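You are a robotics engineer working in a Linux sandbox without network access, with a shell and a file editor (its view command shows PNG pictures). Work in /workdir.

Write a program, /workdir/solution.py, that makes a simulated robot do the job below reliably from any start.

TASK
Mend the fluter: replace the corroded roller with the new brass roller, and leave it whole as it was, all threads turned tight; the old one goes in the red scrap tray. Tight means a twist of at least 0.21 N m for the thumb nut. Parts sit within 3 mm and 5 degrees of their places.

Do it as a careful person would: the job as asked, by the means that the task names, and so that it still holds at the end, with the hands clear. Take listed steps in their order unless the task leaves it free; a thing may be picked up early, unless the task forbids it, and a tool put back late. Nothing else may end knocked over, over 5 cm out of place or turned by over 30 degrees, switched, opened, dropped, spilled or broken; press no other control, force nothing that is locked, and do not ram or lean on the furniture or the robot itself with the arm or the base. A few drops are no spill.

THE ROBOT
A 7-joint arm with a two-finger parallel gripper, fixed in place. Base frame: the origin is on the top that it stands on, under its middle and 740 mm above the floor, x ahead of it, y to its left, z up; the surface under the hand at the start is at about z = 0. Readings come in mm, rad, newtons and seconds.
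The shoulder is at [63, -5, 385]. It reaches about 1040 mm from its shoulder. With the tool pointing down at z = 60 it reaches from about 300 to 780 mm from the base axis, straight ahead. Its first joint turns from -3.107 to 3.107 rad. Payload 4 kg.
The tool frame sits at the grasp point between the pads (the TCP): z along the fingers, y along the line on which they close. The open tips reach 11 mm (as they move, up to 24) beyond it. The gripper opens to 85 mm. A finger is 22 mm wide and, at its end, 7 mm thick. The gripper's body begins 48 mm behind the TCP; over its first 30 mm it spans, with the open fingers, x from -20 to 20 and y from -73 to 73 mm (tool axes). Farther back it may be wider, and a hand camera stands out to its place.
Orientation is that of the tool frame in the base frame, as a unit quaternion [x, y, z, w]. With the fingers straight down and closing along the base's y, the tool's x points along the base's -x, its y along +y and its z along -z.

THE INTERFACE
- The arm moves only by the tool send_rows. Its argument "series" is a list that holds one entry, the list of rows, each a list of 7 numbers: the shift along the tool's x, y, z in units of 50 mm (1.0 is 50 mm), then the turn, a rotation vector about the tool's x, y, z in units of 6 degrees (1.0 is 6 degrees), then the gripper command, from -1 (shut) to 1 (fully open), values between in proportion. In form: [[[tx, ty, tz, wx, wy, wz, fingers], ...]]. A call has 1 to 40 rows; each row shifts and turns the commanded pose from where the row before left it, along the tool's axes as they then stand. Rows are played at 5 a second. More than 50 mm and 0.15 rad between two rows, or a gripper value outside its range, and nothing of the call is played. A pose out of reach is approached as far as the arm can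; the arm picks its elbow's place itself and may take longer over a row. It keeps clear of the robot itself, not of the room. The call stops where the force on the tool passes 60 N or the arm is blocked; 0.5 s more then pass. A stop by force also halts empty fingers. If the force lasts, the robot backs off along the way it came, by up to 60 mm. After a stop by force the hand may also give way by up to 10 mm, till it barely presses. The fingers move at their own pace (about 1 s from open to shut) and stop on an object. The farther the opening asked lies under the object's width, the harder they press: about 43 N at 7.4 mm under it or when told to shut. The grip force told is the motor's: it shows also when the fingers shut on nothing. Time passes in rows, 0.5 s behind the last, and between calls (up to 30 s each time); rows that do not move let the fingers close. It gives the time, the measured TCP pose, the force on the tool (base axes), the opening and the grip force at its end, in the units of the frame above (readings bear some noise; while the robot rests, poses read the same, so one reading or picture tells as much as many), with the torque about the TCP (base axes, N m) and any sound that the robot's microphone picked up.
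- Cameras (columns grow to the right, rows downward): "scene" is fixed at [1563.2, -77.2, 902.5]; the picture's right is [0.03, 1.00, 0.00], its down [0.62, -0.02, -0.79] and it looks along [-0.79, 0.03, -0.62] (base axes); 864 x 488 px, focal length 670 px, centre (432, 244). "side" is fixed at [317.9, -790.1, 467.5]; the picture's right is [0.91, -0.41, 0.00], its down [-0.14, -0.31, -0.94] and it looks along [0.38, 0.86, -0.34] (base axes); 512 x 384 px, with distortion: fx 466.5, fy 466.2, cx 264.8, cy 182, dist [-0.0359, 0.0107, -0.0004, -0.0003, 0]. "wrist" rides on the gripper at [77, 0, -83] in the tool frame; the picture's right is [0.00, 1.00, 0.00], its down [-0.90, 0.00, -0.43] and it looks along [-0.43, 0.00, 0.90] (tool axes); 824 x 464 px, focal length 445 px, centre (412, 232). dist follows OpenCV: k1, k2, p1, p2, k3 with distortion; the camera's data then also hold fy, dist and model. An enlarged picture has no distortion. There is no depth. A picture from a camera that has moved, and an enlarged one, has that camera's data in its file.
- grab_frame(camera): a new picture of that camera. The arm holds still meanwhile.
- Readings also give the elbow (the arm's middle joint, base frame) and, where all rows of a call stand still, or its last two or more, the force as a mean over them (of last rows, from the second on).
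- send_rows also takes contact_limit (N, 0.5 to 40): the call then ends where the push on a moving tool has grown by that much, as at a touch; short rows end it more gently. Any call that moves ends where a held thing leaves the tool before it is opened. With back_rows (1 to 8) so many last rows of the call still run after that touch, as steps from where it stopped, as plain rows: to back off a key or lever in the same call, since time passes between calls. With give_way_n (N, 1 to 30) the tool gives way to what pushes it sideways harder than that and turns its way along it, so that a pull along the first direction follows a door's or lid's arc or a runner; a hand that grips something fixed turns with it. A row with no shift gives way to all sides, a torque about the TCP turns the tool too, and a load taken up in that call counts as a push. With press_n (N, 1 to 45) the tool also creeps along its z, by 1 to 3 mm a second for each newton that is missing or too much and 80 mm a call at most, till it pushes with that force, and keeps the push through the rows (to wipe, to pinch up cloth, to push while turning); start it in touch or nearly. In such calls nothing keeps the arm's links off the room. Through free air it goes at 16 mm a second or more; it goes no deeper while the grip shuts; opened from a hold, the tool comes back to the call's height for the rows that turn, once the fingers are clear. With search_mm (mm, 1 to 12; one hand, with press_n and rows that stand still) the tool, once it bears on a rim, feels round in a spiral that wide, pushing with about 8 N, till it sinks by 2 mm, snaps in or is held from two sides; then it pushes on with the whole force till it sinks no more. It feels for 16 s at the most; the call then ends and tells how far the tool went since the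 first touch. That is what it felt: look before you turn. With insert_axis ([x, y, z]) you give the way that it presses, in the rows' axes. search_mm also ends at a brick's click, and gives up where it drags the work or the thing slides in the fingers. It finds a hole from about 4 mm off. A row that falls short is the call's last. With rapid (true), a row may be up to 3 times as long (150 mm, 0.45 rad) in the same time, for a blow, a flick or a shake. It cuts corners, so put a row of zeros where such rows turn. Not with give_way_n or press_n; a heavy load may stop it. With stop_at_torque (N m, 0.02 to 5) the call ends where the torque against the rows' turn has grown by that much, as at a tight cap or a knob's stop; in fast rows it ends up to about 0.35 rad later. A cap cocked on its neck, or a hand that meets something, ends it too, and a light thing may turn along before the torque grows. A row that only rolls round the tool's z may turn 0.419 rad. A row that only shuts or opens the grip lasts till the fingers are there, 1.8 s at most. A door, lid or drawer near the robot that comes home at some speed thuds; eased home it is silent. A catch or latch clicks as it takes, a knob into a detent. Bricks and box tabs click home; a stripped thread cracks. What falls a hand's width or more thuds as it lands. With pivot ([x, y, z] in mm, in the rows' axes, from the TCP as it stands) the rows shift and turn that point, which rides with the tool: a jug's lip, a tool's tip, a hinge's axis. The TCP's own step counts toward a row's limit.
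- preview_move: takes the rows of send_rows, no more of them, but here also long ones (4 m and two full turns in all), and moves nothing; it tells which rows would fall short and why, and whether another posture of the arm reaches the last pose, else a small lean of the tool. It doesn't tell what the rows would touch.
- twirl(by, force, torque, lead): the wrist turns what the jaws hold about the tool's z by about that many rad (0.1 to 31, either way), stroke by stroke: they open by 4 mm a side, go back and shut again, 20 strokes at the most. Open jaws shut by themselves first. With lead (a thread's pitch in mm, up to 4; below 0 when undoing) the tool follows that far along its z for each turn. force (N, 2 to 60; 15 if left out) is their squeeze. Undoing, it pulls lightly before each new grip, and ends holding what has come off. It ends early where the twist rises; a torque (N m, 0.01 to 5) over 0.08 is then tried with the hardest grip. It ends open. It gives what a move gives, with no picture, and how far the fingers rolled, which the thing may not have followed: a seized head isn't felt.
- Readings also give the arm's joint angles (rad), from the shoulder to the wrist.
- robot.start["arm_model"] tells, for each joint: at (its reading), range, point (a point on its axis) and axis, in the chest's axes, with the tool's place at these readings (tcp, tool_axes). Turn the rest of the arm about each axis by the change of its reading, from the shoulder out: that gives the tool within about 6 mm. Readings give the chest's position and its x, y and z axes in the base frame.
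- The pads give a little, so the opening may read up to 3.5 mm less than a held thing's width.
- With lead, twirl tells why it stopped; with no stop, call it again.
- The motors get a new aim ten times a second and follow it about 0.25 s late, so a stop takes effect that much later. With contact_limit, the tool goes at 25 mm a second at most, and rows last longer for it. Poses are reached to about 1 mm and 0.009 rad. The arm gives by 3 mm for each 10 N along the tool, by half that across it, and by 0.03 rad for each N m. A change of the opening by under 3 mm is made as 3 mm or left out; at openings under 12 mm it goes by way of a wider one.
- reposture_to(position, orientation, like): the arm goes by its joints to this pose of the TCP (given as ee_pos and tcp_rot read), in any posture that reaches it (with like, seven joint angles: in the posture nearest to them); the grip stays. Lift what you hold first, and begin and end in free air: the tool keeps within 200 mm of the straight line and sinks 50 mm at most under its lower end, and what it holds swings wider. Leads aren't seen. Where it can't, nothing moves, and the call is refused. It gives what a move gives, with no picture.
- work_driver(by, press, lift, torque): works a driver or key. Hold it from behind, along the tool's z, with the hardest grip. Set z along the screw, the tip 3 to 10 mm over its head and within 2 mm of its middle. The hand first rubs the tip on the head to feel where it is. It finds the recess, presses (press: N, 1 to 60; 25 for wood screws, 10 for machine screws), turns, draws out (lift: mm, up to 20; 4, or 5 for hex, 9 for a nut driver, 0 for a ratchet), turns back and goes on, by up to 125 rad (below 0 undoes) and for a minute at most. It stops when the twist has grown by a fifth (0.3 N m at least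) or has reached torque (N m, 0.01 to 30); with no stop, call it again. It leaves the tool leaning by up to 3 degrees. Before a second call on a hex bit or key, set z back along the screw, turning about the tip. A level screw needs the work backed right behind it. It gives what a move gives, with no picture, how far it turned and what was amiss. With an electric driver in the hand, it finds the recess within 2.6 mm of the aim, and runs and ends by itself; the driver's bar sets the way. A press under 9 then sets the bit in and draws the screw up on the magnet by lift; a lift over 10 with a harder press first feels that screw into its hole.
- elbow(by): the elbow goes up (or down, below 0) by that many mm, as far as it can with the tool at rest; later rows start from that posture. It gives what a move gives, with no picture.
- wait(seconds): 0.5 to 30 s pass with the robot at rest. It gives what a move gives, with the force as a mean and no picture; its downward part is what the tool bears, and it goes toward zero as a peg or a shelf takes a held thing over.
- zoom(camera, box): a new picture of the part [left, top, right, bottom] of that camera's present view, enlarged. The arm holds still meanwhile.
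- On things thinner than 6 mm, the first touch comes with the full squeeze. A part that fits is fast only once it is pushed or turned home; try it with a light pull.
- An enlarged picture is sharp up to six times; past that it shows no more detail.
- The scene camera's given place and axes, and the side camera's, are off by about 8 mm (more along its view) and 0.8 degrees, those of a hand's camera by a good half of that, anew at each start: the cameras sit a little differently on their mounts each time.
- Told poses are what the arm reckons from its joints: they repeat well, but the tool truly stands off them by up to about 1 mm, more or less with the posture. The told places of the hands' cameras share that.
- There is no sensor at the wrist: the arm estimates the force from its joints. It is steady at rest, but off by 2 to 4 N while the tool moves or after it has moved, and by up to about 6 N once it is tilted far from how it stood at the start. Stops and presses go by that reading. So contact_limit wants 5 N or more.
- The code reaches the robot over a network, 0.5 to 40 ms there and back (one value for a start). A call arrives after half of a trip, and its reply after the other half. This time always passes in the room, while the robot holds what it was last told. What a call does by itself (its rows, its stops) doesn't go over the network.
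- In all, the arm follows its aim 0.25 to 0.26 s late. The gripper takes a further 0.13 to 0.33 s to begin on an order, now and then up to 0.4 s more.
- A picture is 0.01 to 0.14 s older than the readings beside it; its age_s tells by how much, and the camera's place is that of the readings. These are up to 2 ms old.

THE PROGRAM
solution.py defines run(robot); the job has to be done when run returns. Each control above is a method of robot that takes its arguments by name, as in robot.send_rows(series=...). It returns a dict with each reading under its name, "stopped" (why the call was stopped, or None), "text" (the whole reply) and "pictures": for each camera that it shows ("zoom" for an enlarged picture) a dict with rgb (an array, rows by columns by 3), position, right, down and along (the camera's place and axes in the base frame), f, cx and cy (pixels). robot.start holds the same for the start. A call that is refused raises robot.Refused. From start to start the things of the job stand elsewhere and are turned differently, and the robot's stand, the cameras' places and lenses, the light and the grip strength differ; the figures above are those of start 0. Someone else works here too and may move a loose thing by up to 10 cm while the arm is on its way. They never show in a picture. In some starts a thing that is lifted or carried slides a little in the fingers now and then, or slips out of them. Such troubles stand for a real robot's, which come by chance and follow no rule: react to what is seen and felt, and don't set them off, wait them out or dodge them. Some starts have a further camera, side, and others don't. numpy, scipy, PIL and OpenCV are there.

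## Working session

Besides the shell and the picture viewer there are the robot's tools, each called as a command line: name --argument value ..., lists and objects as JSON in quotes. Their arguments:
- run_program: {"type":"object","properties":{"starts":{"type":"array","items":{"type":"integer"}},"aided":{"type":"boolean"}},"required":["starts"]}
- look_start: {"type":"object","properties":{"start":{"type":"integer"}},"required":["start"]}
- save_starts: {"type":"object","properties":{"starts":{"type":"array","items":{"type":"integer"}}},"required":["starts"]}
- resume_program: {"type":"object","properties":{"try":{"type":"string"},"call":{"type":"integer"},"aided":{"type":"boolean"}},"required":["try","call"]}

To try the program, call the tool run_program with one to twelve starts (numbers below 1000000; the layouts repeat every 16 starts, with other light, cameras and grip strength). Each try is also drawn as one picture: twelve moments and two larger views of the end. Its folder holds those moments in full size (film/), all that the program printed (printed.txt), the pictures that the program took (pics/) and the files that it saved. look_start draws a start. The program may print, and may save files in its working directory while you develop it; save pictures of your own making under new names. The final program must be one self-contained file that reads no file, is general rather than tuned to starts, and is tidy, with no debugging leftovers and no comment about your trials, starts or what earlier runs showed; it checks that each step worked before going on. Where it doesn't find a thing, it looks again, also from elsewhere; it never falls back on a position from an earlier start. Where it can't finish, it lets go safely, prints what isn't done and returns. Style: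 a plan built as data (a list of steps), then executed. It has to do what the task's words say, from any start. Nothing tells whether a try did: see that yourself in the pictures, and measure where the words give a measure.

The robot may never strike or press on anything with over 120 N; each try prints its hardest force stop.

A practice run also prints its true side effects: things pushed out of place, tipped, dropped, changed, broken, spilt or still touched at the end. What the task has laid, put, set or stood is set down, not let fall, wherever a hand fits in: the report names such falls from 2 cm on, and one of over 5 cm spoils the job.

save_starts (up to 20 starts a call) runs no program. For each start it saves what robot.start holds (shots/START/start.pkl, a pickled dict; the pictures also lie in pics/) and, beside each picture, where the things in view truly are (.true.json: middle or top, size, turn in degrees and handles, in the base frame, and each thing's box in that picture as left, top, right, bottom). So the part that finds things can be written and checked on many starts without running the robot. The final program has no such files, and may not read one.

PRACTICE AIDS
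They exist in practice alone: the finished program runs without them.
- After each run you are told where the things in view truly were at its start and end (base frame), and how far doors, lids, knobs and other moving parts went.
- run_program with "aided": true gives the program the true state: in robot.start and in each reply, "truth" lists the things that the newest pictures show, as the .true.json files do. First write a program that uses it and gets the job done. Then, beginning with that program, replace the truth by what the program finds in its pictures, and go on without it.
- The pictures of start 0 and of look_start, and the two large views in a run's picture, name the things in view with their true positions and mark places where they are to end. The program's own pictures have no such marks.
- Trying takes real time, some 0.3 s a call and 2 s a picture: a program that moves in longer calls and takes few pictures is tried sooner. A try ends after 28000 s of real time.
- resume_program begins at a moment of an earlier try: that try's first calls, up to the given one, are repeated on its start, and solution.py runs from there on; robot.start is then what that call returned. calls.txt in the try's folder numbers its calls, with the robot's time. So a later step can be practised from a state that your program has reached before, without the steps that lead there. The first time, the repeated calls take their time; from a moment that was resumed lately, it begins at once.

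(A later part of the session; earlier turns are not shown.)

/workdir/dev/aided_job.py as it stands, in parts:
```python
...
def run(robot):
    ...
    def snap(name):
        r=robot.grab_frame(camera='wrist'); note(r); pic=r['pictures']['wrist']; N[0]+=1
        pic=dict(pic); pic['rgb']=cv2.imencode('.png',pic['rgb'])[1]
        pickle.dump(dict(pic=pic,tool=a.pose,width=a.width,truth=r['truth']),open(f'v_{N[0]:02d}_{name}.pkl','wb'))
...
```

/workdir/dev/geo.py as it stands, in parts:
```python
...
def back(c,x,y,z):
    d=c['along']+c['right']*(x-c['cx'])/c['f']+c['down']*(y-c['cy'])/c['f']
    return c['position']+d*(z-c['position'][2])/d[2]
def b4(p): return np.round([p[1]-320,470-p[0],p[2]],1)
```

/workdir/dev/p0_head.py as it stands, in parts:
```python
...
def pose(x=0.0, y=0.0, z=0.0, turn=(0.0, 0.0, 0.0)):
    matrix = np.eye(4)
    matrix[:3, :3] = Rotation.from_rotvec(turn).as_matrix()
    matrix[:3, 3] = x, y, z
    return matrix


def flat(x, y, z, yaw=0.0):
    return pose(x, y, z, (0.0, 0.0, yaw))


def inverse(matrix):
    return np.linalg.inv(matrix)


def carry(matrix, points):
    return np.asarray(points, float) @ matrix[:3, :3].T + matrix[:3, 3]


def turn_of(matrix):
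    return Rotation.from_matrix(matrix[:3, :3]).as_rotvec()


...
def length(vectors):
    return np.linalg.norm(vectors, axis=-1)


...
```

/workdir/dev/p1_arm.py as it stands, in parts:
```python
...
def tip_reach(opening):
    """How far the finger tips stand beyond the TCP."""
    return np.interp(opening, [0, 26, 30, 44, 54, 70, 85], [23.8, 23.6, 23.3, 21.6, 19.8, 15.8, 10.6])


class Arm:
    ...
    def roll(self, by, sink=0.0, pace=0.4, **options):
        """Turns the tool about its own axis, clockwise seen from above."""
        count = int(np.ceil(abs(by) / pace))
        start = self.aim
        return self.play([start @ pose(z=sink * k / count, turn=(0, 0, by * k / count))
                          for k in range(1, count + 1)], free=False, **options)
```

```bash
cd /workdir; cut -c1-150 runs/009_start0/printed.txt | sed -n '1,22p;60,112p' | sed 's/aim \[[^]]*\]//' | cut -c1-130
```

```text
17.4 at nut [ 55.2 -17.  122.5]  [1.1, 0.4, 1.1] [-0.02, 0.19, -0.07] 43.9 0.0 j7 1.145 
22.9 grip [ 54.5 -16.5 123.2]  [0.0, 2.1, 0.7] [-0.25, 0.19, -0.09] 29.2 42.3 j7 -1.78 
27.4 turned 5 True [ 55.  -16.4 124.1]  [-5.4, 2.3, 0.0] [0.05, -0.01, -0.08] 28.8 42.7 j7 1.913 
35.7 grip [ 55.3 -16.7 123.9]  [-0.9, 0.8, 0.5] [0.1, 0.0, -0.11] 29.5 42.8 j7 -1.845 
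40.2 turned 10 True [ 55.  -16.7 124.7]  [-0.8, -0.3, -4.1] [0.3, 0.01, -0.13] 29.5 42.9 j7 1.874 
47.6 grip [ 55.1 -16.5 125.7]  [-1.2, 2.5, 1.7] [0.16, 0.15, -0.05] 29.5 43.3 j7 -1.805 
52.1 turned 15 True [ 55.1 -16.6 126.3]  [-1.3, 1.5, -0.1] [0.0, 0.15, -0.08] 29.2 42.0 j7 1.859 
59.5 grip [ 54.5 -16.3 127. ]  [-0.8, 1.1, -0.3] [0.13, 0.31, -0.02] 29.5 42.9 j7 -1.803 
64.0 turned 20 True [ 55.1 -16.3 127.7]  [-2.8, 1.4, -0.1] [0.22, 0.24, -0.19] 29.5 42.6 j7 1.866 
71.8 grip [ 55.4 -16.8 127.7]  [1.8, -0.7, 0.7] [0.0, 0.21, -0.1] 29.5 42.7 j7 -1.805 
76.3 turned 25 True [ 54.9 -16.8 128.5]  [-0.5, 0.8, -2.4] [0.16, 0.17, -0.1] 29.5 43.1 j7 1.861 
83.7 grip [ 55.2 -16.8 129.7]  [0.5, 0.7, 1.4] [0.14, 0.22, -0.16] 29.5 42.9 j7 -1.812 
88.2 turned 30 True [ 55.2 -16.8 130.4]  [-0.6, 1.8, 0.7] [0.15, 0.24, -0.11] 29.5 42.9 j7 1.859 
95.3 grip [ 55.5 -16.6 130.4]  [-1.8, 2.0, 1.2] [0.16, 0.04, -0.13] 29.5 42.8 j7 -1.806 
100.0 turned 35 True [ 55.1 -16.9 131.1]  [0.1, 0.7, -3.3] [0.22, 0.2, -0.16] 29.5 42.3 j7 1.859 
107.5 grip [ 55.3 -17.  132.1]  [-0.6, 1.6, 0.5] [0.01, 0.01, -0.17] 29.2 42.6 j7 -1.808 
112.0 turned 40 True [ 55.1 -17.3 133. ]  [0.3, 1.8, -0.8] [0.1, 0.06, -0.14] 29.2 42.9 j7 1.801 
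113.1 pull [ 54.4 -17.4 136. ]  [0.8, 0.4, -0.7] [0.04, 0.06, -0.18] 29.2 42.7 j7 1.801 
117.5 [([-55.2, 17.0, 106.0], 45.0, 0), ([55.2, -17.0, 154.0], 88.0, 0)]
125.9 parked [ 44.8 107.5  35.1]  [0.6, 0.1, 1.9] [0.1, 0.1, -0.07] 29.2 42.5 j7 -0.051 stopped in row 22: the force on the too
129.3 [([-55.2, 17.0, 106.0], 45.0, 0), ([45.3, 106.1, 16.0], 87.0, 0)]
134.7 at nut [-54.7  17.4 122.6]  [0.2, 0.0, 0.8] [0.21, 0.0, -0.16] 43.9 0.1 j7 0.368 
302.5 hover [ 225.6 -105.6   70.3]  [0.4, 0.1, -0.3] [0.17, -0.1, 0.01] 25.2 43.2 j7 0.78 
302.5 ([224.9, -106.1, 59.0], 45.0, 13)
308.0 placed corroded roller [ 225.8 -105.5   37.5]  [1.6, 0.2, 5.1] [-0.06, 0.31, -0.18] 25.2 42.7 j7 0.796 
311.5 ([224.9, -106.1, 26.0], 45.0, 11)
320.2 gripped new brass roller [225.2  -5.   44.6]  [-0.7, 1.6, -0.1] [0.14, -0.03, -0.08] 25.2 42.4 j7 0.445 
324.6 lifted [225.4  -6.4 164.3]  [1.5, -1.0, -2.4] [0.4, 0.32, -0.15] 25.2 42.6 j7 0.48 
324.6 ([224.9, -7.1, 153.0], 45.0, 11)
327.2 hover [3.000e-01 1.000e-01 1.236e+02]  [1.6, -0.3, -0.7] [0.04, 0.23, -0.07] 25.2 42.7 j7 0.506 
327.2 ([0.0, 0.0, 112.0], 45.0, 11)
337.9 placed new brass roller [ 0.6 -0.2 58.1]  [1.8, -0.2, -2.0] [0.09, 0.32, -0.1] 25.2 43.1 j7 0.445 stopped in row 8: the forc
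340.9 ([0.7, -0.7, 46.0], 45.0, 11)
349.6 gripped top roller [-227.8   95.2   58.7]  [-0.7, 1.4, 1.0] [0.2, 0.11, 0.11] 25.6 42.9 j7 0.49 
353.8 lifted [-226.8   94.7  165.9]  [0.9, 0.6, -2.8] [0.05, 0.28, -0.3] 25.6 43.0 j7 0.768 
353.8 ([-217.1, 94.0, 153.0], 45.0, 11)
357.2 hover [0.000e+00 1.000e-01 1.305e+02]  [0.8, 0.3, -1.5] [-0.02, 0.13, -0.14] 25.6 42.9 j7 0.49 
357.2 ([9.9, 0.0, 117.0], 45.0, 11)
363.4 placed top roller [-0.4 -0.1 93.7]  [1.4, 0.4, -1.2] [-0.03, 0.26, -0.11] 25.6 43.0 j7 0.466 stopped in row 29: the force on
367.2 ([10.6, -0.7, 72.0], 45.0, 54)
376.6 gripped green yoke [-224.7   -5.4   41.9]  [0.1, 0.7, 0.1] [0.06, -0.07, -0.05] 54.0 41.6 j7 0.73 
381.2 lifted [-224.3   -5.5  166.3]  [1.4, 0.3, -2.2] [0.02, 0.14, -0.19] 54.0 41.4 j7 0.89 
381.2 ([-224.9, -5.7, 148.0], 45.0, 0)
385.2 hover [-1.000e-01 -4.000e-01  1.357e+02]  [1.2, -0.5, -1.0] [0.15, 0.23, -0.15] 54.0 41.3 j7 0.508 
385.2 ([-0.7, -0.7, 117.0], 45.0, 0)
390.2 placed green yoke [  0.5  -0.2 107.2]  [1.1, 0.1, -0.8] [0.14, 0.08, -0.08] 54.0 41.7 j7 0.487 stopped in row 22: the for
393.4 ([0.7, -0.7, 88.0], 45.0, 0)
400.3 gripped nut [ 45.4 106.1  33.5]  [0.5, -0.5, 1.4] [0.21, 0.04, -0.03] 28.8 42.5 j7 0.147 
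403.4 [([-45.3, 107.5, 16.0], 95.0, 0), ([54.4, -17.7, 145.0], 90.0, 4)]
408.4 above [ 55.4 -16.6 140. ]  [1.3, 0.1, 0.8] [0.1, 0.03, -0.06] 29.2 42.7 j7 1.735 
410.6 on stud [ 55.2 -16.9 132.9]  [1.6, 1.1, 1.2] [-0.04, 0.15, 0.09] 28.8 43.2 j7 1.731 stopped in row 8: the force on the to
411.3 pressed [ 55.2 -16.9 132.9]  [1.1, 1.0, 3.4] [-0.05, 0.16, 0.08] 28.8 42.4 j7 1.731 
415.8 turned 5 True [ 55. -17. 132.]  [-4.0, 1.4, 1.2] [0.06, 0.11, 0.07] 28.8 42.8 j7 -1.824 
422.2 [([-45.3, 107.5, 16.0], 95.0, 0), ([55.2, -17.0, 113.0], -107.0, 0)]
429.2 turned 10 True [ 55.1 -16.9 129.5]  [0.5, -1.6, 0.3] [0.21, 0.14, -0.09] 30.0 20.7 j7 -1.848 
435.1 [([-45.3, 107.5, 16.0], 95.0, 0), ([55.2, -17.0, 112.0], -34.0, 0)]
442.2 turned 15 True [ 55.4 -17.2 128.4]  [-0.5, -0.5, 0.7] [0.09, 0.08, -0.1] 29.2 19.9 j7 -1.843 
455.9 turned 20 True [ 55.6 -17.3 127.1]  [-0.4, -1.0, 0.6] [0.2, 0.15, -0.03] 29.5 21.0 j7 -1.847 
468.4 turned 25 True [ 55.2 -17.3 125.3]  [0.2, -2.1, 0.2] [0.16, 0.18, -0.1] 29.2 20.1 j7 -1.838 
481.4 turned 30 True [ 54.8 -17.  124.2]  [1.1, -1.4, -0.6] [0.15, 0.11, -0.18] 29.5 20.4 j7 -1.843 
494.6 turned 35 True [ 55.2 -17.  123. ]  [0.5, -1.3, 0.5] [0.17, 0.15, -0.01] 28.8 19.9 j7 -1.838 
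500.4 [([-45.3, 107.5, 16.0], 95.0, 0), ([55.2, -17.0, 107.0], -18.0, 0)]
500.4 clock: 518.3 | ee_pos: [609.8, -78.9, 122.6] | tcp_rot: [0.993, 0.119, -0.001, 0.0] | ft_force: [1.3, -0.4, 0.4] | mean forc
521.1 [([-45.3, 107.5, 16.0], 95.0, 0), ([55.2, -17.0, 106.0], 171.0, 0)]
529.8 gripped nut [-46.1 107.6  35. ]  [1.0, 0.0, 0.8] [0.08, 0.1, -0.11] 0.0 34.4 j7 0.293 
533.4 [([-122.3, 61.5, 16.0], 85.0, 0), ([55.2, -17.0, 106.0], 171.0, 0)]
538.2 above [-54.7  17.5 140.2]  [1.4, -0.2, 1.3] [0.09, 0.21, -0.04] 0.0 34.7 j7 1.585 
541.0 on stud [-54.8  17.2 134.6]  [1.0, 0.0, 0.6] [0.01, 0.24, -0.02] 0.0 34.1 j7 1.58 stopped in row 11: the force on the too
541.7 pressed [-54.9  17.1 134.5]  [0.5, -0.2, 2.6] [0.01, 0.24, -0.03] 0.0 32.9 j7 1.58 
545.9 turned 5 True [-55.4  16.7 134.6]  [-1.4, -0.1, 5.0] [0.15, 0.28, -0.05] 0.0 34.4 j7 -1.717 
552.3 [([-122.3, 61.5, 16.0], 85.0, 0), ([55.2, -17.0, 106.0], 171.0, 0)]
558.8 turned 10 True [-55.   17.1 130.8]  [1.0, -0.6, 0.1] [0.1, 0.11, -0.06] 25.9 0.0 j7 -1.67 
564.7 [([-122.3, 61.5, 16.0], 85.0, 0), ([55.2, -17.0, 106.0], 171.0, 0)]
570.4 turned 15 True [-54.9  16.6 129.5]  [1.3, 0.4, 0.2] [0.0, 0.1, -0.08] 25.9 0.1 j7 -1.677 
582.4 turned 20 True [-54.8  16.9 128.3]  [1.6, 0.1, 0.4] [0.05, 0.19, -0.11] 25.9 0.0 j7 -1.672 
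```

```bash
cd /workdir; grep -h "clock:" runs/009_start0/printed.txt | head -1 | cut -c150-600; grep -hE "placed|gripped|parked" runs/009_start0/printed.txt | head -8| sed 's/aim \[[^]]*\]//' | cut -c1-110; cat > dev/ld.py <<'E'
import pickle, cv2, glob, numpy as np, sys
def ld(f):
    d=pickle.load(open(f,'rb')); p=d['pic']
    if p['rgb'].ndim<3: p['rgb']=cv2.imdecode(p['rgb'],1)
    return d
def sheet(ims,out='/tmp/m.png',cols=2,sc=1.0,names=None):
    ims=[cv2.resize(i,None,fx=sc,fy=sc,interpolation=cv2.INTER_AREA if sc<=1 else cv2.INTER_CUBIC) for i in ims]
    h=max(i.shape[0] for i in ims);w=max(i.shape[1] for i in ims); rows=(len(ims)+cols-1)//cols
    M=np.zeros((rows*h,cols*w,3),np.uint8)
    for k,i in enumerate(ims):
        y,x=k//cols*h,k%cols*w; M[y:y+i.shape[0],x:x+i.shape[1]]=i[...,::-1]
        if names: cv2.putText(M,names[k],(x+3,y+12),0,0.45,(255,255,0),1)
    cv2.imwrite(out,M)
if __name__=='__main__':
    fs=sys.argv[3:]; sheet([ld(f)['pic']['rgb'] for f in fs],cols=int(sys.argv[1]),sc=float(sys.argv[2]),names=[f[-34:-4] for f in fs])
E
ls runs/009_start0/*.pkl | xargs -n1 basename | tr '\n' ' '; python3 dev/ld.py 3 0.66 runs/009_start11/v_0[1-6]*.pkl runs/009_start11/v_1[4-9]*.pkl
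```

```text
4] | ft_torque: [0.19, 0.02, 0.02] | width: 44.4 | gripper_force: 0.0 | joint angles: [-0.337, 0.93, -0.351, 1.428, 0.375, 0.85, 0.106] | fingers rolled: 3.002 | strokes: 3 | stopped: the twist at the wrist rose to the torque asked for
125.9 parked [ 44.8 107.5  35.1]  [0.6, 0.1, 1.9] [0.1, 0.1, -0.07] 29.2 42.5 j7 -0.051 stopped in row 22: the
237.0 parked [-45.6 107.7  34.5]  [0.8, -0.5, 0.9] [0.13, 0.19, -0.13] 29.2 43.0 j7 0.051 stopped in row 21: t
247.7 gripped green yoke [ -0.    0.  106.9]  [1.2, -0.8, 1.7] [0.21, 0.11, -0.07] 54.0 42.2 j7 0.435 
258.0 placed green yoke [-224.9   -5.1   42. ]  [1.4, -0.7, -0.9] [0.29, 0.2, -0.07] 54.0 41.3 j7 0.639 stoppe
271.0 gripped top roller [-0.1  0.1 83.8]  [1.3, -0.2, 0.8] [0.21, 0.11, 0.02] 25.2 43.1 j7 0.403 
280.2 placed top roller [-224.6   94.8   63.6]  [0.4, 0.3, -2.3] [0.14, -0.17, -0.08] 25.2 42.7 j7 0.38 stoppe
293.1 gripped corroded roller [ 0.2  0.6 58.3]  [-0.6, -0.4, 1.8] [0.3, -0.16, -0.09] 25.2 42.7 j7 0.403 
308.0 placed corroded roller [ 225.8 -105.5   37.5]  [1.6, 0.2, 5.1] [-0.06, 0.31, -0.18] 25.2 42.7 j7 0.796 
v_01_survey.pkl v_02_survey.pkl v_03_survey.pkl v_04_survey.pkl v_05_survey.pkl v_06_nut_on.pkl v_07_nut_held.pkl v_08_nut_park.pkl v_09_nut_parked.pkl v_10_nut_on.pkl v_11_nut_held.pkl v_12_nut_park.pkl v_13_nut_parked.pkl v_14_pre_green.pkl v_15_grip_green.pkl v_16_held_green.pkl v_17_over_green.pkl v_18_after_green.pkl v_19_pre_top.pkl v_20_grip_top.pkl v_21_held_top.pkl v_22_over_top.pkl v_23_after_top.pkl v_24_pre_corroded.pkl v_25_grip_corroded.pkl v_26_held_corroded.pkl v_27_tray.pkl v_28_over_corroded.pkl v_29_after_corroded.pkl v_30_pre_new.pkl v_31_grip_new.pkl v_32_held_new.pkl v_33_over_new.pkl v_34_after_new.pkl v_35_pre_top.pkl v_36_grip_top.pkl v_37_held_top.pkl v_38_over_top.pkl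 v_39_after_top.pkl v_40_pre_green.pkl v_41_grip_green.pkl v_42_held_green.pkl v_43_over_green.pkl v_44_after_green.pkl v_45_pre_nut.pkl v_46_over_nut.pkl v_47_screwing.pkl v_48_screwing.pkl v_49_screwing.pkl v_50_nut_done.pkl v_51_pre_nut.pkl v_52_over_nut.pkl v_53_screwing.pkl v_54_screwing.pkl v_55_screwing.pkl v_56_nut_done.pkl v_57_end.pkl 
```

View /tmp/m.png

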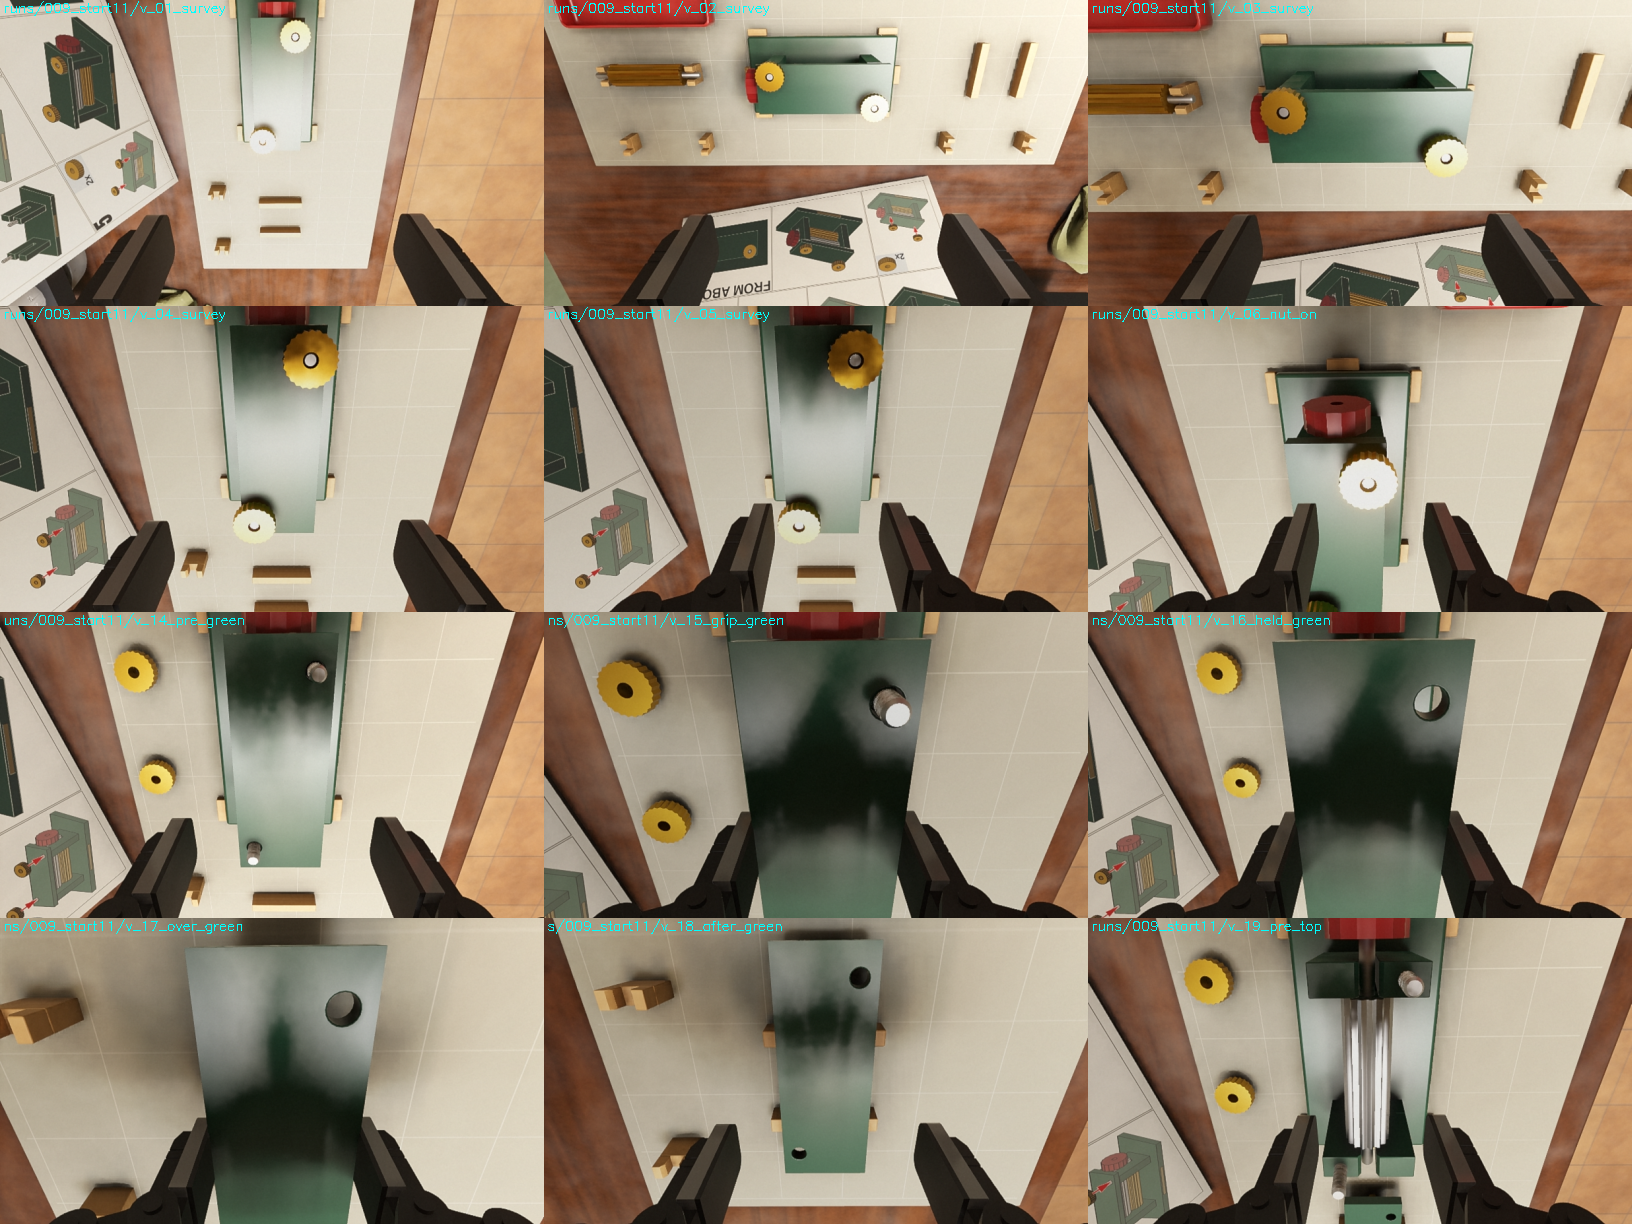

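```bash
cd /workdir; cat > dev/p2_shapes.py <<'E'

# ----------------------------------------------------------------------------------------------
# Shapes of the things. Board axes: x along the fluter toward its knob, z up from the table top.
# ----------------------------------------------------------------------------------------------


class Solid:
    """A box, or a cylinder about the given axis. A hole shows only its upper rim and hides nothing."""

    def __init__(self, centre, size, axis=None, edges=True, hole=False):
        self.centre = np.array(centre, float)
        self.half = np.array(size, float) / 2
        self.axis, self.edges, self.hole = axis, edges, hole

    def outline(self, eye, spacing):
        """Points on the edges that face the eye, and the edges' directions there."""
        eye = eye - self.centre
        parts = self.box_edges(eye, spacing) if self.axis is None else self.cylinder_edges(eye, spacing)
        parts = list(parts) or [(np.zeros((0, 3)), np.zeros((0, 3)))]
        return np.vstack([p for p, _ in parts]) + self.centre, np.vstack([d for _, d in parts])

    def straight(self, through, axis, spacing):
        count = max(1, int(2 * self.half[axis] / spacing))
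        direction = np.eye(3)[axis]
        along = (np.arange(count) + 1.0) / (count + 1) * 2 - 1
        return through + np.outer(along * self.half[axis], direction), np.tile(direction, (count, 1))

    def box_edges(self, eye, spacing):
        for axis in range(3):
            a, b = (axis + 1) % 3, (axis + 2) % 3
            for side_a, side_b in ((1, 1), (1, -1), (-1, 1), (-1, -1)):
                if side_a * eye[a] > self.half[a] or side_b * eye[b] > self.half[b]:
                    through = np.zeros(3)
                    through[a], through[b] = side_a * self.half[a], side_b * self.half[b]
                    yield self.straight(through, axis, spacing)

    def cylinder_edges(self, eye, spacing):
        axis, a, b = np.roll(np.eye(3), -self.axis, axis=0)
        radius, half = self.half @ a, self.half @ axis
        angles = np.linspace(0, 2 * np.pi, max(12, int(2 * np.pi * radius / spacing)), endpoint=False)
        outward = np.outer(np.cos(angles), a) + np.outer(np.sin(angles), b)
        for side in (1, -1):
            shown = (side * (eye @ axis) > half) | ((outward @ eye > radius) & (not self.hole))
            yield (radius * outward + side * half * axis)[shown], np.cross(axis, outward)[shown]
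        distance = np.hypot(eye @ a, eye @ b)
        if distance > radius and not self.hole:
            for side in (1, -1):
                angle = np.arctan2(eye @ b, eye @ a) + side * np.arccos(radius / distance)
                yield self.straight(radius * (np.cos(angle) * a + np.sin(angle) * b), self.axis, spacing)

    def crosses(self, starts, ends, margin):
        """Which of the segments pass through the solid, grown by the margin."""
        starts, ways = np.broadcast_to(starts - self.centre, ends.shape), ends - starts + 1e-9
        half = np.maximum(self.half + margin, 0.01)
        near, far = (-half - starts) / ways, (half - starts) / ways
        enter, leave = np.minimum(near, far).max(axis=1), np.maximum(near, far).min(axis=1)
        if self.axis is not None:
            across = [k for k in range(3) if k != self.axis]
            s, w = starts[:, across], ways[:, across]
            a, b, c = (w * w).sum(1), (s * w).sum(1), (s * s).sum(1) - half[across[0]] ** 2
            root = np.sqrt(np.maximum(b * b - a * c, 0))
            enter, leave = np.maximum(enter, (-b - root) / a), np.minimum(leave, (-b + root) / a)
        return np.maximum(enter, 0) < np.minimum(leave, 1)


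def block(x, y, bottom, top, size_x, size_y, **more):
    return Solid((x, y, (bottom + top) / 2), (size_x, size_y, top - bottom), **more)


def disc(x, y, bottom, top, diameter, **more):
    return block(x, y, bottom, top, diameter, diameter, axis=2, **more)


def shaft(left, right, diameter, **more):
    return Solid(((left + right) / 2, 0, 0), (right - left, diameter, diameter), axis=0, **more)


class Body:
    """A rigid thing. Its pose is in the base frame, or in the tool's frame while it is held."""

    def __init__(self, name, solids, held=False):
        self.name, self.solids, self.held = name, solids, held
        self.pose = np.eye(4)

    def outline(self, eye, spacing):
        parts = [s.outline(eye, spacing) for s in self.solids if s.edges]
        return np.vstack([p for p, _ in parts]), np.vstack([d for _, d in parts])

    def crosses(self, starts, ends, margin):
        hit = np.zeros(len(ends), bool)
        for solid in self.solids:
            if not solid.hole:
                hit |= solid.crosses(starts, ends, margin)
        return hit


MAT = 9.0
STUDS = ((55.0, -17.0), (-55.0, 17.0))
STUD_TOP = 111.0
CRADLES = {"new": (225.0, -6.0), "left": (-230.0, 95.0), "right": (225.0, 95.0)}
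BARS = (-225.0, -5.0)


def board_solids():
    solids = [block(0, -15, 0, MAT, 720, 310)]
    for side in (1, -1):
        solids += [block(side * 82, y, MAT, 17, 26, 8) for y in (55, -55)]
        solids += [block(side * 100, 0, MAT, 17, 8, 26), block(BARS[0] + side * 30, BARS[1], MAT, 26, 10, 68)]
        for x, y in CRADLES.values():
            solids.append(block(x + side * 55, y, MAT, 29, 10, 24))
            solids += [block(x + side * 55, y + prong, 29, 40, 10, 7) for prong in (8.5, -8.5)]
    return solids


def frame_solids():
    solids = [block(0, 0, MAT, 21, 190, 100)]
    for x, y in STUDS:
        solids += [block(x, 0, 21, 42, 16, 54, edges=False), disc(x, y, 91, STUD_TOP - 1.5, 8),
                   disc(x, y, STUD_TOP - 1.5, STUD_TOP, 6)]
        solids += [block(x, cheek, 21, 91, 16, 22.5) for cheek in (15.75, -15.75)]
    return solids


def roller_solids(knob=False):
    if knob:
        return [shaft(-46, 46, 26), shaft(-67, -46, 8), shaft(46, 70, 8), shaft(70, 86, 40)]
    return [shaft(-46, 46, 26), shaft(-67, -46, 8), shaft(46, 67, 8)]


def yoke_solids():
    """Origin in the middle of the upper face."""
    return [block(0, 0, -8, 0, 144, 54)] + [disc(x, y, -8, 0, 10, hole=True) for x, y in STUDS] \
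        + [disc(x, 0, -21.5, -8, 7, edges=False) for x, _ in STUDS]


def nut_solids():
    """Origin in the middle of the upper face."""
    return [disc(0, 0, -14, 0, 29.5), disc(0, 0, -14, 0, 8.5, hole=True)]


def tray_solids():
    """Origin under the middle of the floor."""
    return [block(0, side * 40.25, 0, 26, 172, 4.5) for side in (1, -1)] \
        + [block(side * 88, 0, 0, 26, 4, 77) for side in (1, -1)] + [block(0, 0, 0, 4, 172, 76, edges=False)]


def finger_solids(opening):
    """The pads, and rough hulls of the links behind them, in the tool's axes."""
    tip, solids = tip_reach(opening), []
    for side in (1, -1):
        solids += [block(0, side * (opening / 2 + 3.5), tip - 37.5, tip, 22, 7),
                   block(0, side * (opening / 2 + 13), tip - 60, tip - 8, 24, 11, edges=False),
                   block(0, side * (opening / 2 + 22), tip - 70, tip - 36, 40, 44, edges=False)]
    return solids + [block(0, 0, -120, -44, 44, 150, edges=False)]

E
cat > dev/p3_fit.py <<'E'

# ----------------------------------------------------------------------------------------------
# Fitting shapes to the edges in pictures
# ----------------------------------------------------------------------------------------------

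PIXEL_NOISE = 1.5
FAINTEST_EDGE = 2.5


class View:
    """One picture with its camera; for the hand's camera also the tool's pose and the fingers."""

    def __init__(self, picture, mount=None, opening=None):
        rgb = np.ascontiguousarray(picture["rgb"])
        self.f, self.centre = picture["f"], np.array([picture["cx"], picture["cy"]]) - 0.5
        if picture.get("dist") is not None:
            lens = np.array([[self.f, 0, self.centre[0]], [0, picture.get("fy", self.f), self.centre[1]], [0, 0, 1]])
            rgb = cv2.undistort(rgb, lens, np.array(picture["dist"], float), None,
                                np.array([[self.f, 0, self.centre[0]], [0, self.f, self.centre[1]], [0, 0, 1]]))
        self.image = cv2.GaussianBlur(rgb.astype(np.float32), (0, 0), 0.7)
        self.told = told_camera(picture)
        self.camera, self.tool, self.fingers = self.told, None, None
        if mount is not None:
            self.tool = self.told @ inverse(mount)
            self.fingers = Body("fingers", finger_solids(opening), held=True)

    def place_of(self, body):
        return self.tool @ body.pose if body.held else body.pose

    def project(self, points, body_pose=np.eye(4)):
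        seen = carry(inverse(self.camera) @ body_pose, points)
        return seen[..., :2] / np.maximum(seen[..., 2:], 1.0) * self.f + self.centre

    def inside(self, pixels, border=3):
        height, width = self.image.shape[:2]
        return ((pixels > border) & (pixels < np.array([width, height]) - 1 - border)).all(axis=-1)

    def colours(self, pixels):
        pixels = pixels.astype(np.float32)
        return cv2.remap(self.image, pixels[..., 0], pixels[..., 1], cv2.INTER_LINEAR,
                         borderMode=cv2.BORDER_REPLICATE)

    def unhidden(self, points, others):
        """Which points (base frame) lie in the picture and behind none of the bodies."""
        shown = self.inside(self.project(points))
        for other in list(others) + [self.fingers] * (self.fingers is not None):
            to_other = inverse(self.place_of(other))
            shown[shown] = ~other.crosses(carry(to_other, self.camera[:3, 3]), carry(to_other, points[shown]), -0.35)
        return shown

    def outline(self, body, others):
        """The body's visible edge points (its own axes), their pixels, and the edges' normals there."""
        place = self.place_of(body)
        eye = carry(inverse(place), self.camera[:3, 3])
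        points, directions = body.outline(eye, 6.0 * min(length(eye), 400.0) / self.f)
        shown = self.unhidden(carry(place, points), [body] + [o for o in others if o is not body])
        points, directions = points[shown], directions[shown]
        pixels = self.project(points, place)
        along = self.project(points + 0.1 * directions, place) - pixels
        clear = length(along) > 0.025 * self.f / length(points - eye)
        along = along[clear] / length(along[clear])[:, None]
        return points[clear], pixels[clear], along[:, ::-1] * (1, -1)

    def edges_near(self, pixels, normals, reach):
        """For each pixel the offset along its normal to the likeliest edge, and that edge's strength."""
        if len(pixels) == 0:
            return np.zeros(0), np.zeros(0)
        offsets = np.arange(-reach - 1.5, reach + 1.51, 0.5)
        line = pixels[:, None] + offsets[None, :, None] * normals[:, None]
        along = (normals[:, ::-1] * (1, -1))[:, None]
        profile = np.mean([self.colours(line + k * along) for k in (-2, -1, 0, 1, 2)], axis=0)
        slope = length(profile[:, 2:] - profile[:, :-2]) / np.sqrt(3)
        before, here, after = slope[:, :-2], slope[:, 1:-1], slope[:, 2:]
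        offsets = offsets[2:-2]
        merit = np.sqrt(np.minimum(here, 30)) * np.exp(-0.5 * (offsets / reach) ** 2)
        merit *= (here >= before) & (here > after) & (here > FAINTEST_EDGE)
        best = np.arange(len(pixels)), merit.argmax(axis=1)
        fine = 0.25 * (after[best] - before[best]) / np.maximum(2 * here[best] - before[best] - after[best], 1e-3)
        return offsets[best[1]] + np.clip(fine, -0.25, 0.25), here[best] * (merit[best] > 0)

    def support(self, body, others):
        """The share of the body's visible edges that the picture shows, and how many points that is of."""
        _, pixels, normals = self.outline(body, others)
        offsets, strengths = self.edges_near(pixels, normals, 2.0)
        return float(((np.abs(offsets) < 1.5) & (strengths > 0)).sum()) / max(len(pixels), 1), len(pixels)


def told_camera(picture):
    matrix = np.eye(4)
    axes = np.column_stack([picture["right"], picture["down"], picture["along"]])
    matrix[:3, :3] = Rotation.from_matrix(axes).as_matrix()
    matrix[:3, 3] = picture["position"]
    return matrix


def nudged(matrix, change):
    return matrix @ pose(*change[:3], change[3:])


def change_from(start, end):
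    step = inverse(start) @ end
    return np.concatenate([step[:3, 3], turn_of(step)])


def leverage(frame, points, pulls):
    """How the residuals change as the frame moves and turns in its own axes with the points fixed to it."""
    points, pulls = carry(inverse(frame), points), pulls @ frame[:3, :3]
    return np.hstack([pulls, np.cross(points, pulls)])


def fit(views, loose, others, reaches=(6, 4, 2.5, 2), mount_error=None):
    """Moves the loose bodies, given as {body: (expected pose, spread of its six freedoms)}, onto the edges.

    With mount_error, the hand camera's error on its mount is fitted too, and returned.
    """
    calibrating = mount_error is not None
    slots = {body: slice(6 * k, 6 * k + 6) for k, body in enumerate(loose)}
    spreads = [spread for _, spread in loose.values()]
    slack = {view: np.eye(4) for view in views}
    if calibrating:
        spreads += [[5, 5, 5, 0.01, 0.01, 0.01]] + [[0.15, 0.15, 0.15, 3e-4, 3e-4, 3e-4]] * len(views)
        slots.update({key: slice(6 * k, 6 * k + 6) for k, key in enumerate(["mount", *views], len(loose))})
    stiffness = 1 / np.concatenate(spreads).astype(float) ** 2
    for reach in reaches:
        matches = []
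        for view in views:
            for body in list(loose) + [view.fingers] * calibrating:
                points, pixels, normals = view.outline(body, others)
                offsets, strengths = view.edges_near(pixels, normals, reach)
                weights = np.minimum(strengths / 10, 1)
                matches.append((view, body, points, normals, (pixels * normals).sum(1) + offsets, weights))
        for _ in range(4):
            drift = [change_from(expected, body.pose) for body, (expected, _) in loose.items()]
            if calibrating:
                drift += [change_from(np.eye(4), m) for m in (mount_error, *slack.values())]
            normal, push = np.diag(stiffness), -stiffness * np.concatenate(drift)
            for view, body, points, normals, targets, weights in matches:
                place = view.place_of(body) if body.held else slack[view] @ body.pose
                points = carry(place, points)
                pixels = view.project(points)
                misses = (pixels * normals).sum(1) - targets
                depths = carry(inverse(view.camera), points)[:, 2:]
                outward = ((pixels - view.centre) * normals).sum(1, keepdims=True)
                pulls = np.hstack([view.f * normals, -outward]) / depths @ view.camera[:3, :3].T
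                slopes = np.zeros((len(points), len(stiffness)))
                if body in slots:
                    slopes[:, slots[body]] = leverage(place, points, pulls)
                if calibrating:
                    slopes[:, slots["mount"]] = -leverage(view.camera, points, pulls)
                    slopes[:, slots[view]] = leverage(slack[view], points, pulls) * (not body.held)
                trust = weights / (1 + (misses / (0.35 * reach)) ** 2) ** 2 / PIXEL_NOISE ** 2
                normal += slopes.T @ (slopes * trust[:, None])
                push -= slopes.T @ (misses * trust)
            change = np.linalg.solve(normal, push)
            for body in loose:
                body.pose = nudged(body.pose, change[slots[body]])
            if calibrating:
                mount_error = nudged(mount_error, change[slots["mount"]])
                for view in views:
                    slack[view] = nudged(slack[view], change[slots[view]])
                    view.camera = view.told @ mount_error
    return mount_error

E
cat > dev/lib.py <<'E'
import sys,os,glob
_d=os.path.dirname(os.path.abspath(__file__))
for _f in sorted(glob.glob(_d+'/p[0-9]_*.py')): exec(compile(open(_f).read(),_f,'exec'))
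from ld import ld,sheet
np.set_printoptions(suppress=True,linewidth=170,precision=2)
def draw(view,bodies,others,sc=1,reach=2):
    im=cv2.resize(np.clip(view.image,0,255).astype(np.uint8),None,fx=sc,fy=sc,interpolation=cv2.INTER_CUBIC)
    for b in bodies:
        _,px,n=view.outline(b,others); o,s=view.edges_near(px,n,reach)
        for p,oo,ss in zip(px,o,s):
            c=(0,255,255) if ss>0 and abs(oo)<1.5 else (255,0,255)
            cv2.circle(im,tuple(int(round(x)) for x in ((p+0.5)*sc-0.5)*16),16,c,-1,cv2.LINE_AA,4)
    return im
E
cat > /tmp/a.py <<'E'
import sys; sys.path.insert(0,'/workdir/dev')
from lib import *
import pickle
for run in ['009_start0','009_start10','009_start11']:
    ms=[change_from(np.eye(4),inverse(d['tool'])@told_camera(d['pic'])) for d in map(ld,glob.glob(f'/workdir/runs/{run}/*.pkl'))]
    print(np.round(np.mean(ms,0),4).tolist(),np.round(np.std(ms,0),4).tolist())
for s in range(16):
    d=pickle.load(open(f'/workdir/shots/{s}/start.pkl','rb')); print(s,{c:('dist' in p,p['rgb'].shape[:2],p['cx'],p['cy']) for c,p in d['pictures'].items()})
E
python3 /tmp/a.py
```

```text
[76.9611, 0.5179, -82.3779, -0.3479, -0.349, 1.5416] [0.2867, 0.2233, 0.2015, 0.0009, 0.0011, 0.001]
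[77.0226, -0.4533, -82.4505, -0.3484, -0.3502, 1.5428] [0.185, 0.1786, 0.1562, 0.0009, 0.0009, 0.0009]
[76.3539, 0.0436, -82.4937, -0.3482, -0.3496, 1.5418] [0.2064, 0.1785, 0.1157, 0.0009, 0.0009, 0.001]
0 {'scene': (False, (488, 864), 432.0, 244.0), 'wrist': (False, (464, 824), 412.0, 232.0), 'side': (True, (384, 512), 264.8, 182.0)}
1 {'scene': (False, (488, 864), 432.0, 244.0), 'wrist': (False, (464, 824), 412.0, 232.0), 'side': (True, (384, 512), 264.8, 182.0)}
2 {'scene': (False, (488, 864), 432.0, 244.0), 'wrist': (False, (464, 824), 412.0, 232.0), 'side': (True, (384, 512), 264.8, 182.0)}
3 {'scene': (False, (488, 864), 432.0, 244.0), 'wrist': (False, (464, 824), 412.0, 232.0), 'side': (True, (384, 512), 264.8, 182.0)}
4 {'scene': (False, (488, 864), 432.0, 244.0), 'wrist': (False, (464, 824), 412.0, 232.0), 'side': (True, (384, 512), 264.8, 182.0)}
5 {'scene': (False, (488, 864), 432.0, 244.0), 'wrist': (False, (464, 824), 412.0, 232.0), 'side': (True, (384, 512), 264.8, 182.0)}
6 {'scene': (False, (488, 864), 432.0, 244.0), 'wrist': (False, (464, 824), 412.0, 232.0), 'side': (True, (384, 512), 264.8, 182.0)}
7 {'scene': (False, (488, 864), 432.0, 244.0), 'wrist': (False, (464, 824), 412.0, 232.0), 'side': (True, (384, 512), 264.8, 182.0)}
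8 {'scene': (False, (488, 864), 432.0, 244.0), 'wrist': (False, (464, 824), 412.0, 232.0), 'side': (True, (384, 512), 264.8, 182.0)}
9 {'scene': (False, (488, 864), 432.0, 244.0), 'wrist': (False, (464, 824), 412.0, 232.0), 'side': (True, (384, 512), 264.8, 182.0)}
10 {'scene': (False, (488, 864), 432.0, 244.0), 'wrist': (False, (464, 824), 412.0, 232.0), 'side': (True, (384, 512), 264.8, 182.0)}
11 {'scene': (False, (488, 864), 432.0, 244.0), 'wrist': (False, (464, 824), 412.0, 232.0), 'side': (True, (384, 512), 264.8, 182.0)}
12 {'scene': (False, (488, 864), 432.0, 244.0), 'wrist': (False, (464, 824), 412.0, 232.0), 'side': (True, (384, 512), 264.8, 182.0)}
13 {'scene': (False, (488, 864), 432.0, 244.0), 'wrist': (False, (464, 824), 412.0, 232.0), 'side': (True, (384, 512), 264.8, 182.0)}
14 {'scene': (False, (488, 864), 432.0, 244.0), 'wrist': (False, (464, 824), 412.0, 232.0), 'side': (True, (384, 512), 264.8, 182.0)}
15 {'scene': (False, (488, 864), 432.0, 244.0), 'wrist': (False, (464, 824), 412.0, 232.0), 'side': (True, (384, 512), 264.8, 182.0)}
```

```bash
cd /workdir; cat > dev/calib4.py <<'E'
from lib import *
R='/workdir/runs/008_start4/'
B=flat(470,320,0,np.pi/2)
def mk(name,solids,p): b=Body(name,solids); b.pose=B@p; return b
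board=mk('board',board_solids(),pose()); frame=mk('frame',frame_solids(),pose())
new=mk('new',roller_solids(),pose(225,-6,33)); top=mk('top',roller_solids(True),pose(-229.5,95,33)); yoke=mk('yoke',yoke_solids(),pose(-225,-7,34))
old=mk('old',roller_solids(),pose(90,-114,26)); tray=mk('tray',tray_solids(),flat(90,-113,9,-0.017))
n1=mk('n1',nut_solids(),pose(-60,-110,23)); n2=mk('n2',nut_solids(),pose(-131,-111,23))
names=['tray','frame','frame2','frame3','frame4','frame5','frame6','new','new2','new3','top_rest','top_rest2']
ds=[ld(R+f'v_{n}{z}.pkl') for n in names for z in ('','_z')]+[ld(R+'v_all.pkl')]
def toolof(d):
    T=np.eye(4);T[:3,:3]=Rotation.from_quat(d['q']).as_matrix();T[:3,3]=d['p'];return T
mount=nudged(np.eye(4),np.mean([change_from(np.eye(4),inverse(toolof(d))@told_camera(d['pic'])) for d in ds],0))
views=[View(d['pic'],mount,d['width']) for d in ds]
allb=[board,frame,new,top,yoke,old,tray,n1,n2]
S=[2,2,.1,1e-4,1e-4,.01]
loose={b:(b.pose.copy(),S if b is not board else [1,1,.1,1e-4,1e-4,.003]) for b in allb}
E=fit(views[0::2],loose,allb,(12,8,6,4),np.eye(4))
for v in views: v.camera=v.told@E
E=fit(views,loose,allb,(6,4,3),E)
print('E',change_from(np.eye(4),E)*[1,1,1,1e3,1e3,1e3])
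for b in allb: print(b.name,change_from(B,b.pose)*[1,1,1,57.3,57.3,57.3])
def dims(bodies,views,iters=(5,4,3,2.5)):
  for reach in iters:
    for b in bodies:
      for s in b.solids:
        if not s.edges: continue
        A=np.diag([1/4.]*6); g=np.zeros(6); one=Body('one',[s]); one.pose=b.pose; one.held=b.held
        J=[];r=[];w=[]
        for v in views:
            one2=one
            pts,px,n=v.outline(one,allb); 
            if not len(pts): continue
            o,st=v.edges_near(px,n,reach); pl=v.place_of(b)
            cols=[]
            for k in range(6):
                d=np.zeros_like(pts)
                if k<3: d[:,k]=1
                else:
                    u=(pts-s.centre)/s.half
                    d[:,k-3]=u[:,k-3]
                    if s.axis is not None and k-3!=s.axis:
                        d=u.copy(); d[:,s.axis]=0
                        if k-3!=(s.axis+1)%3: d*=0
                cols.append(((v.project(pts+0.01*d,pl)-px)*n).sum(1)/0.01)
            J.append(np.array(cols).T);r.append(o);w.append(np.minimum(st/10,1))
        if not J: s.n=0; continue
        J=np.vstack(J);r=np.concatenate(r);w=np.concatenate(w);x=np.zeros(6)
        for it in range(6):
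            ww=w/(1+((r-J@x)/(0.35*reach))**2)**2
            x=np.linalg.solve(A*4+J.T@(J*ww[:,None]),J.T@(ww*r))
        s.centre+=x[:3]; s.half+=x[3:]; s.n=len(r)
        if s.axis is not None: s.half[(s.axis+2)%3]=s.half[(s.axis+1)%3]
  for b in bodies:
    for s in b.solids:
        if s.edges:
            c=carry(inverse(B)@b.pose,s.centre) if b.name in('board','frame') else s.centre
            print(b.name,np.round(c[:2],1),'z',np.round([c[2]-s.half[2],c[2]+s.half[2]],1),'size',np.round(2*s.half[:2],1),s.n)
if __name__=='__main__':
    dims(allb,views)
    sheet([draw(views[i],allb+[views[i].fingers],allb) for i in (4,9,17,23)])
E
cd dev; time python3 calib4.py
```

```text
E [-0.26  1.71 -0.08 -8.64 -9.47  3.75]
board [ 0.77 -0.13 -0.02 -0.    0.    0.18]
frame [ 1.45 -0.43  0.08  0.    0.    0.07]
new [222.92  -4.73  32.91   0.    -0.     0.19]
top [-229.9    95.02   32.93    0.      0.      0.17]
yoke [-224.63   -7.44   34.01   -0.     -0.      0.05]
old [  92.21 -114.78   25.94    0.      0.      0.4 ]
tray [  90.82 -111.34    9.36    0.      0.     -0.35]
n1 [ -58.58 -111.25   22.92   -0.      0.      0.  ]
n2 [-130.75 -112.6    22.96   -0.      0.     -0.  ]
board [  0.8 -15.4] z [0.2 8.7] size [718.8 310.8] 2511
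board [82.4 54.7] z [ 7.9 14.3] size [24.1  7.8] 189
board [ 84.3 -55.4] z [10.1 16.7] size [23.7  7.5] 230
board [101.7   0. ] z [ 8.4 16.8] size [ 6.8 24.7] 222
board [-194.5   -5.8] z [ 7.3 26.3] size [ 8.3 67.4] 190
board [283.6  -5.6] z [ 7.5 26.6] size [10.4 25.7] 88
board [281.9   3.5] z [29.  41.1] size [12.7  4.9] 112
board [282.1 -13.6] z [29.4 38.4] size [13.2  6.4] 79
board [-175.5   95.6] z [ 7.4 28.6] size [11.9 22.6] 87
board [-175.7  102.2] z [28.5 40.7] size [8.9 7.8] 95
board [-174.6   85.9] z [29.6 42.2] size [12.   7.6] 162
board [282.   96.2] z [ 7.7 25.6] size [ 7.5 22.2] 85
board [281.8 104.2] z [28.1 39.1] size [10.2  7.8] 77
board [283.   86.7] z [27.2 37.5] size [9.8 5.1] 71
board [-82.4  54.6] z [ 7.6 14.2] size [24.   7.7] 291
board [-80.6 -55.8] z [ 9.3 16.9] size [25.3  7.8] 279
board [-99.5  -0.3] z [ 8.1 14. ] size [ 7.2 25.5] 169
board [-253.8   -5.6] z [ 8.3 27.2] size [10.2 67.6] 134
board [170.2  -5.4] z [10.3 28. ] size [10.1 23.5] 164
board [170.    2.1] z [27.  39.3] size [10.1  7.4] 119
board [170.1 -14.3] z [29.9 38.6] size [9.8 7.3] 115
board [-282.1   93.7] z [ 8.6 27.5] size [ 9.3 24.1] 85
board [-284.7  101.8] z [26.3 41.1] size [9.9 7.2] 106
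board [-285.    85.8] z [27.8 40.3] size [9.7 7.4] 108
board [170.3  95.4] z [ 9.3 28.9] size [10.4 24.8] 243
board [169.8 104.1] z [28.9 40.4] size [10.2  6.9] 87
board [170.   87.4] z [28.2 38.5] size [10.1  7. ] 114
frame [ 1.5 -0.6] z [ 7.1 21.9] size [189.9  99.9] 2296
frame [ 57.1 -17.5] z [ 89.6 109.9] size [7.1 7.1] 272
frame [ 57.3 -17.9] z [109.7 109.8] size [6.2 6.2] 240
frame [56.7 15.7] z [21.1 88.5] size [16.1 23.1] 838
frame [ 56.9 -16.7] z [21.1 90.5] size [16.  23.2] 799
frame [-54.3  16.5] z [ 89.9 108.5] size [7.8 7.8] 259
frame [-53.4  16.6] z [111.1 111.1] size [6.9 6.9] 181
frame [-54.1  15.7] z [21.1 88.5] size [14.4 23.6] 849
frame [-53.7 -16.9] z [21.1 89.3] size [14.9 23.3] 837
new [-0.7 -0.1] z [-14.5  12.2] size [92.3 26.7] 867
new [-56.1  -0.5] z [-0.8  4.5] size [20.3  5.4] 163
new [56.8  0.5] z [-2.6  5. ] size [18.1  7.6] 112
top [ 1.1 -0.3] z [-11.8  13.5] size [88.6 25.3] 708
top [-54.6  -0.1] z [-1.6  5.8] size [17.2  7.4] 78
top [58.4  0.5] z [-3.1  5.1] size [24.4  8.1] 117
top [78.9 -0. ] z [-19.3  19.7] size [14.1 39. ] 459
yoke [-3.7 -2.4] z [-12.9  -3.6] size [139.1  55.1] 1231
yoke [ 54.5 -17.3] z [-8.   0.1] size [8.7 8.7] 120
yoke [-53.3  17.5] z [-8.   0.9] size [8.3 8.3] 73
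old [ 0.1 -0.8] z [-13.6  12. ] size [90.8 25.6] 766
old [-55.5   0.4] z [-5.2  2.5] size [22.1  7.7] 226
old [55.6 -0.1] z [-4.9  3.3] size [20.4  8.2] 162
tray [-0.8 39.5] z [-1.3 23.9] size [172.1   1.9] 1321
tray [  0.9 -40.5] z [ 0.  24.9] size [173.5   5.2] 837
tray [88.9 -1.5] z [-0.1 24.6] size [ 1.5 82.3] 557
tray [-87.6  -0.3] z [ 5.7 25.3] size [ 1.7 77.7] 841
n1 [ 0.1 -0.3] z [-14.8  -0.7] size [29.7 29.7] 376
n1 [ 0.1 -0.3] z [-14.   -0.6] size [7.5 7.5] 132
n2 [0.7 0.3] z [-14.3  -0.4] size [29.4 29.4] 319
n2 [0.5 0.3] z [-14.   -0.2] size [7.1 7.1] 84
real	0m15.399s
user	0m17.239s
sys	0m0.172s
```

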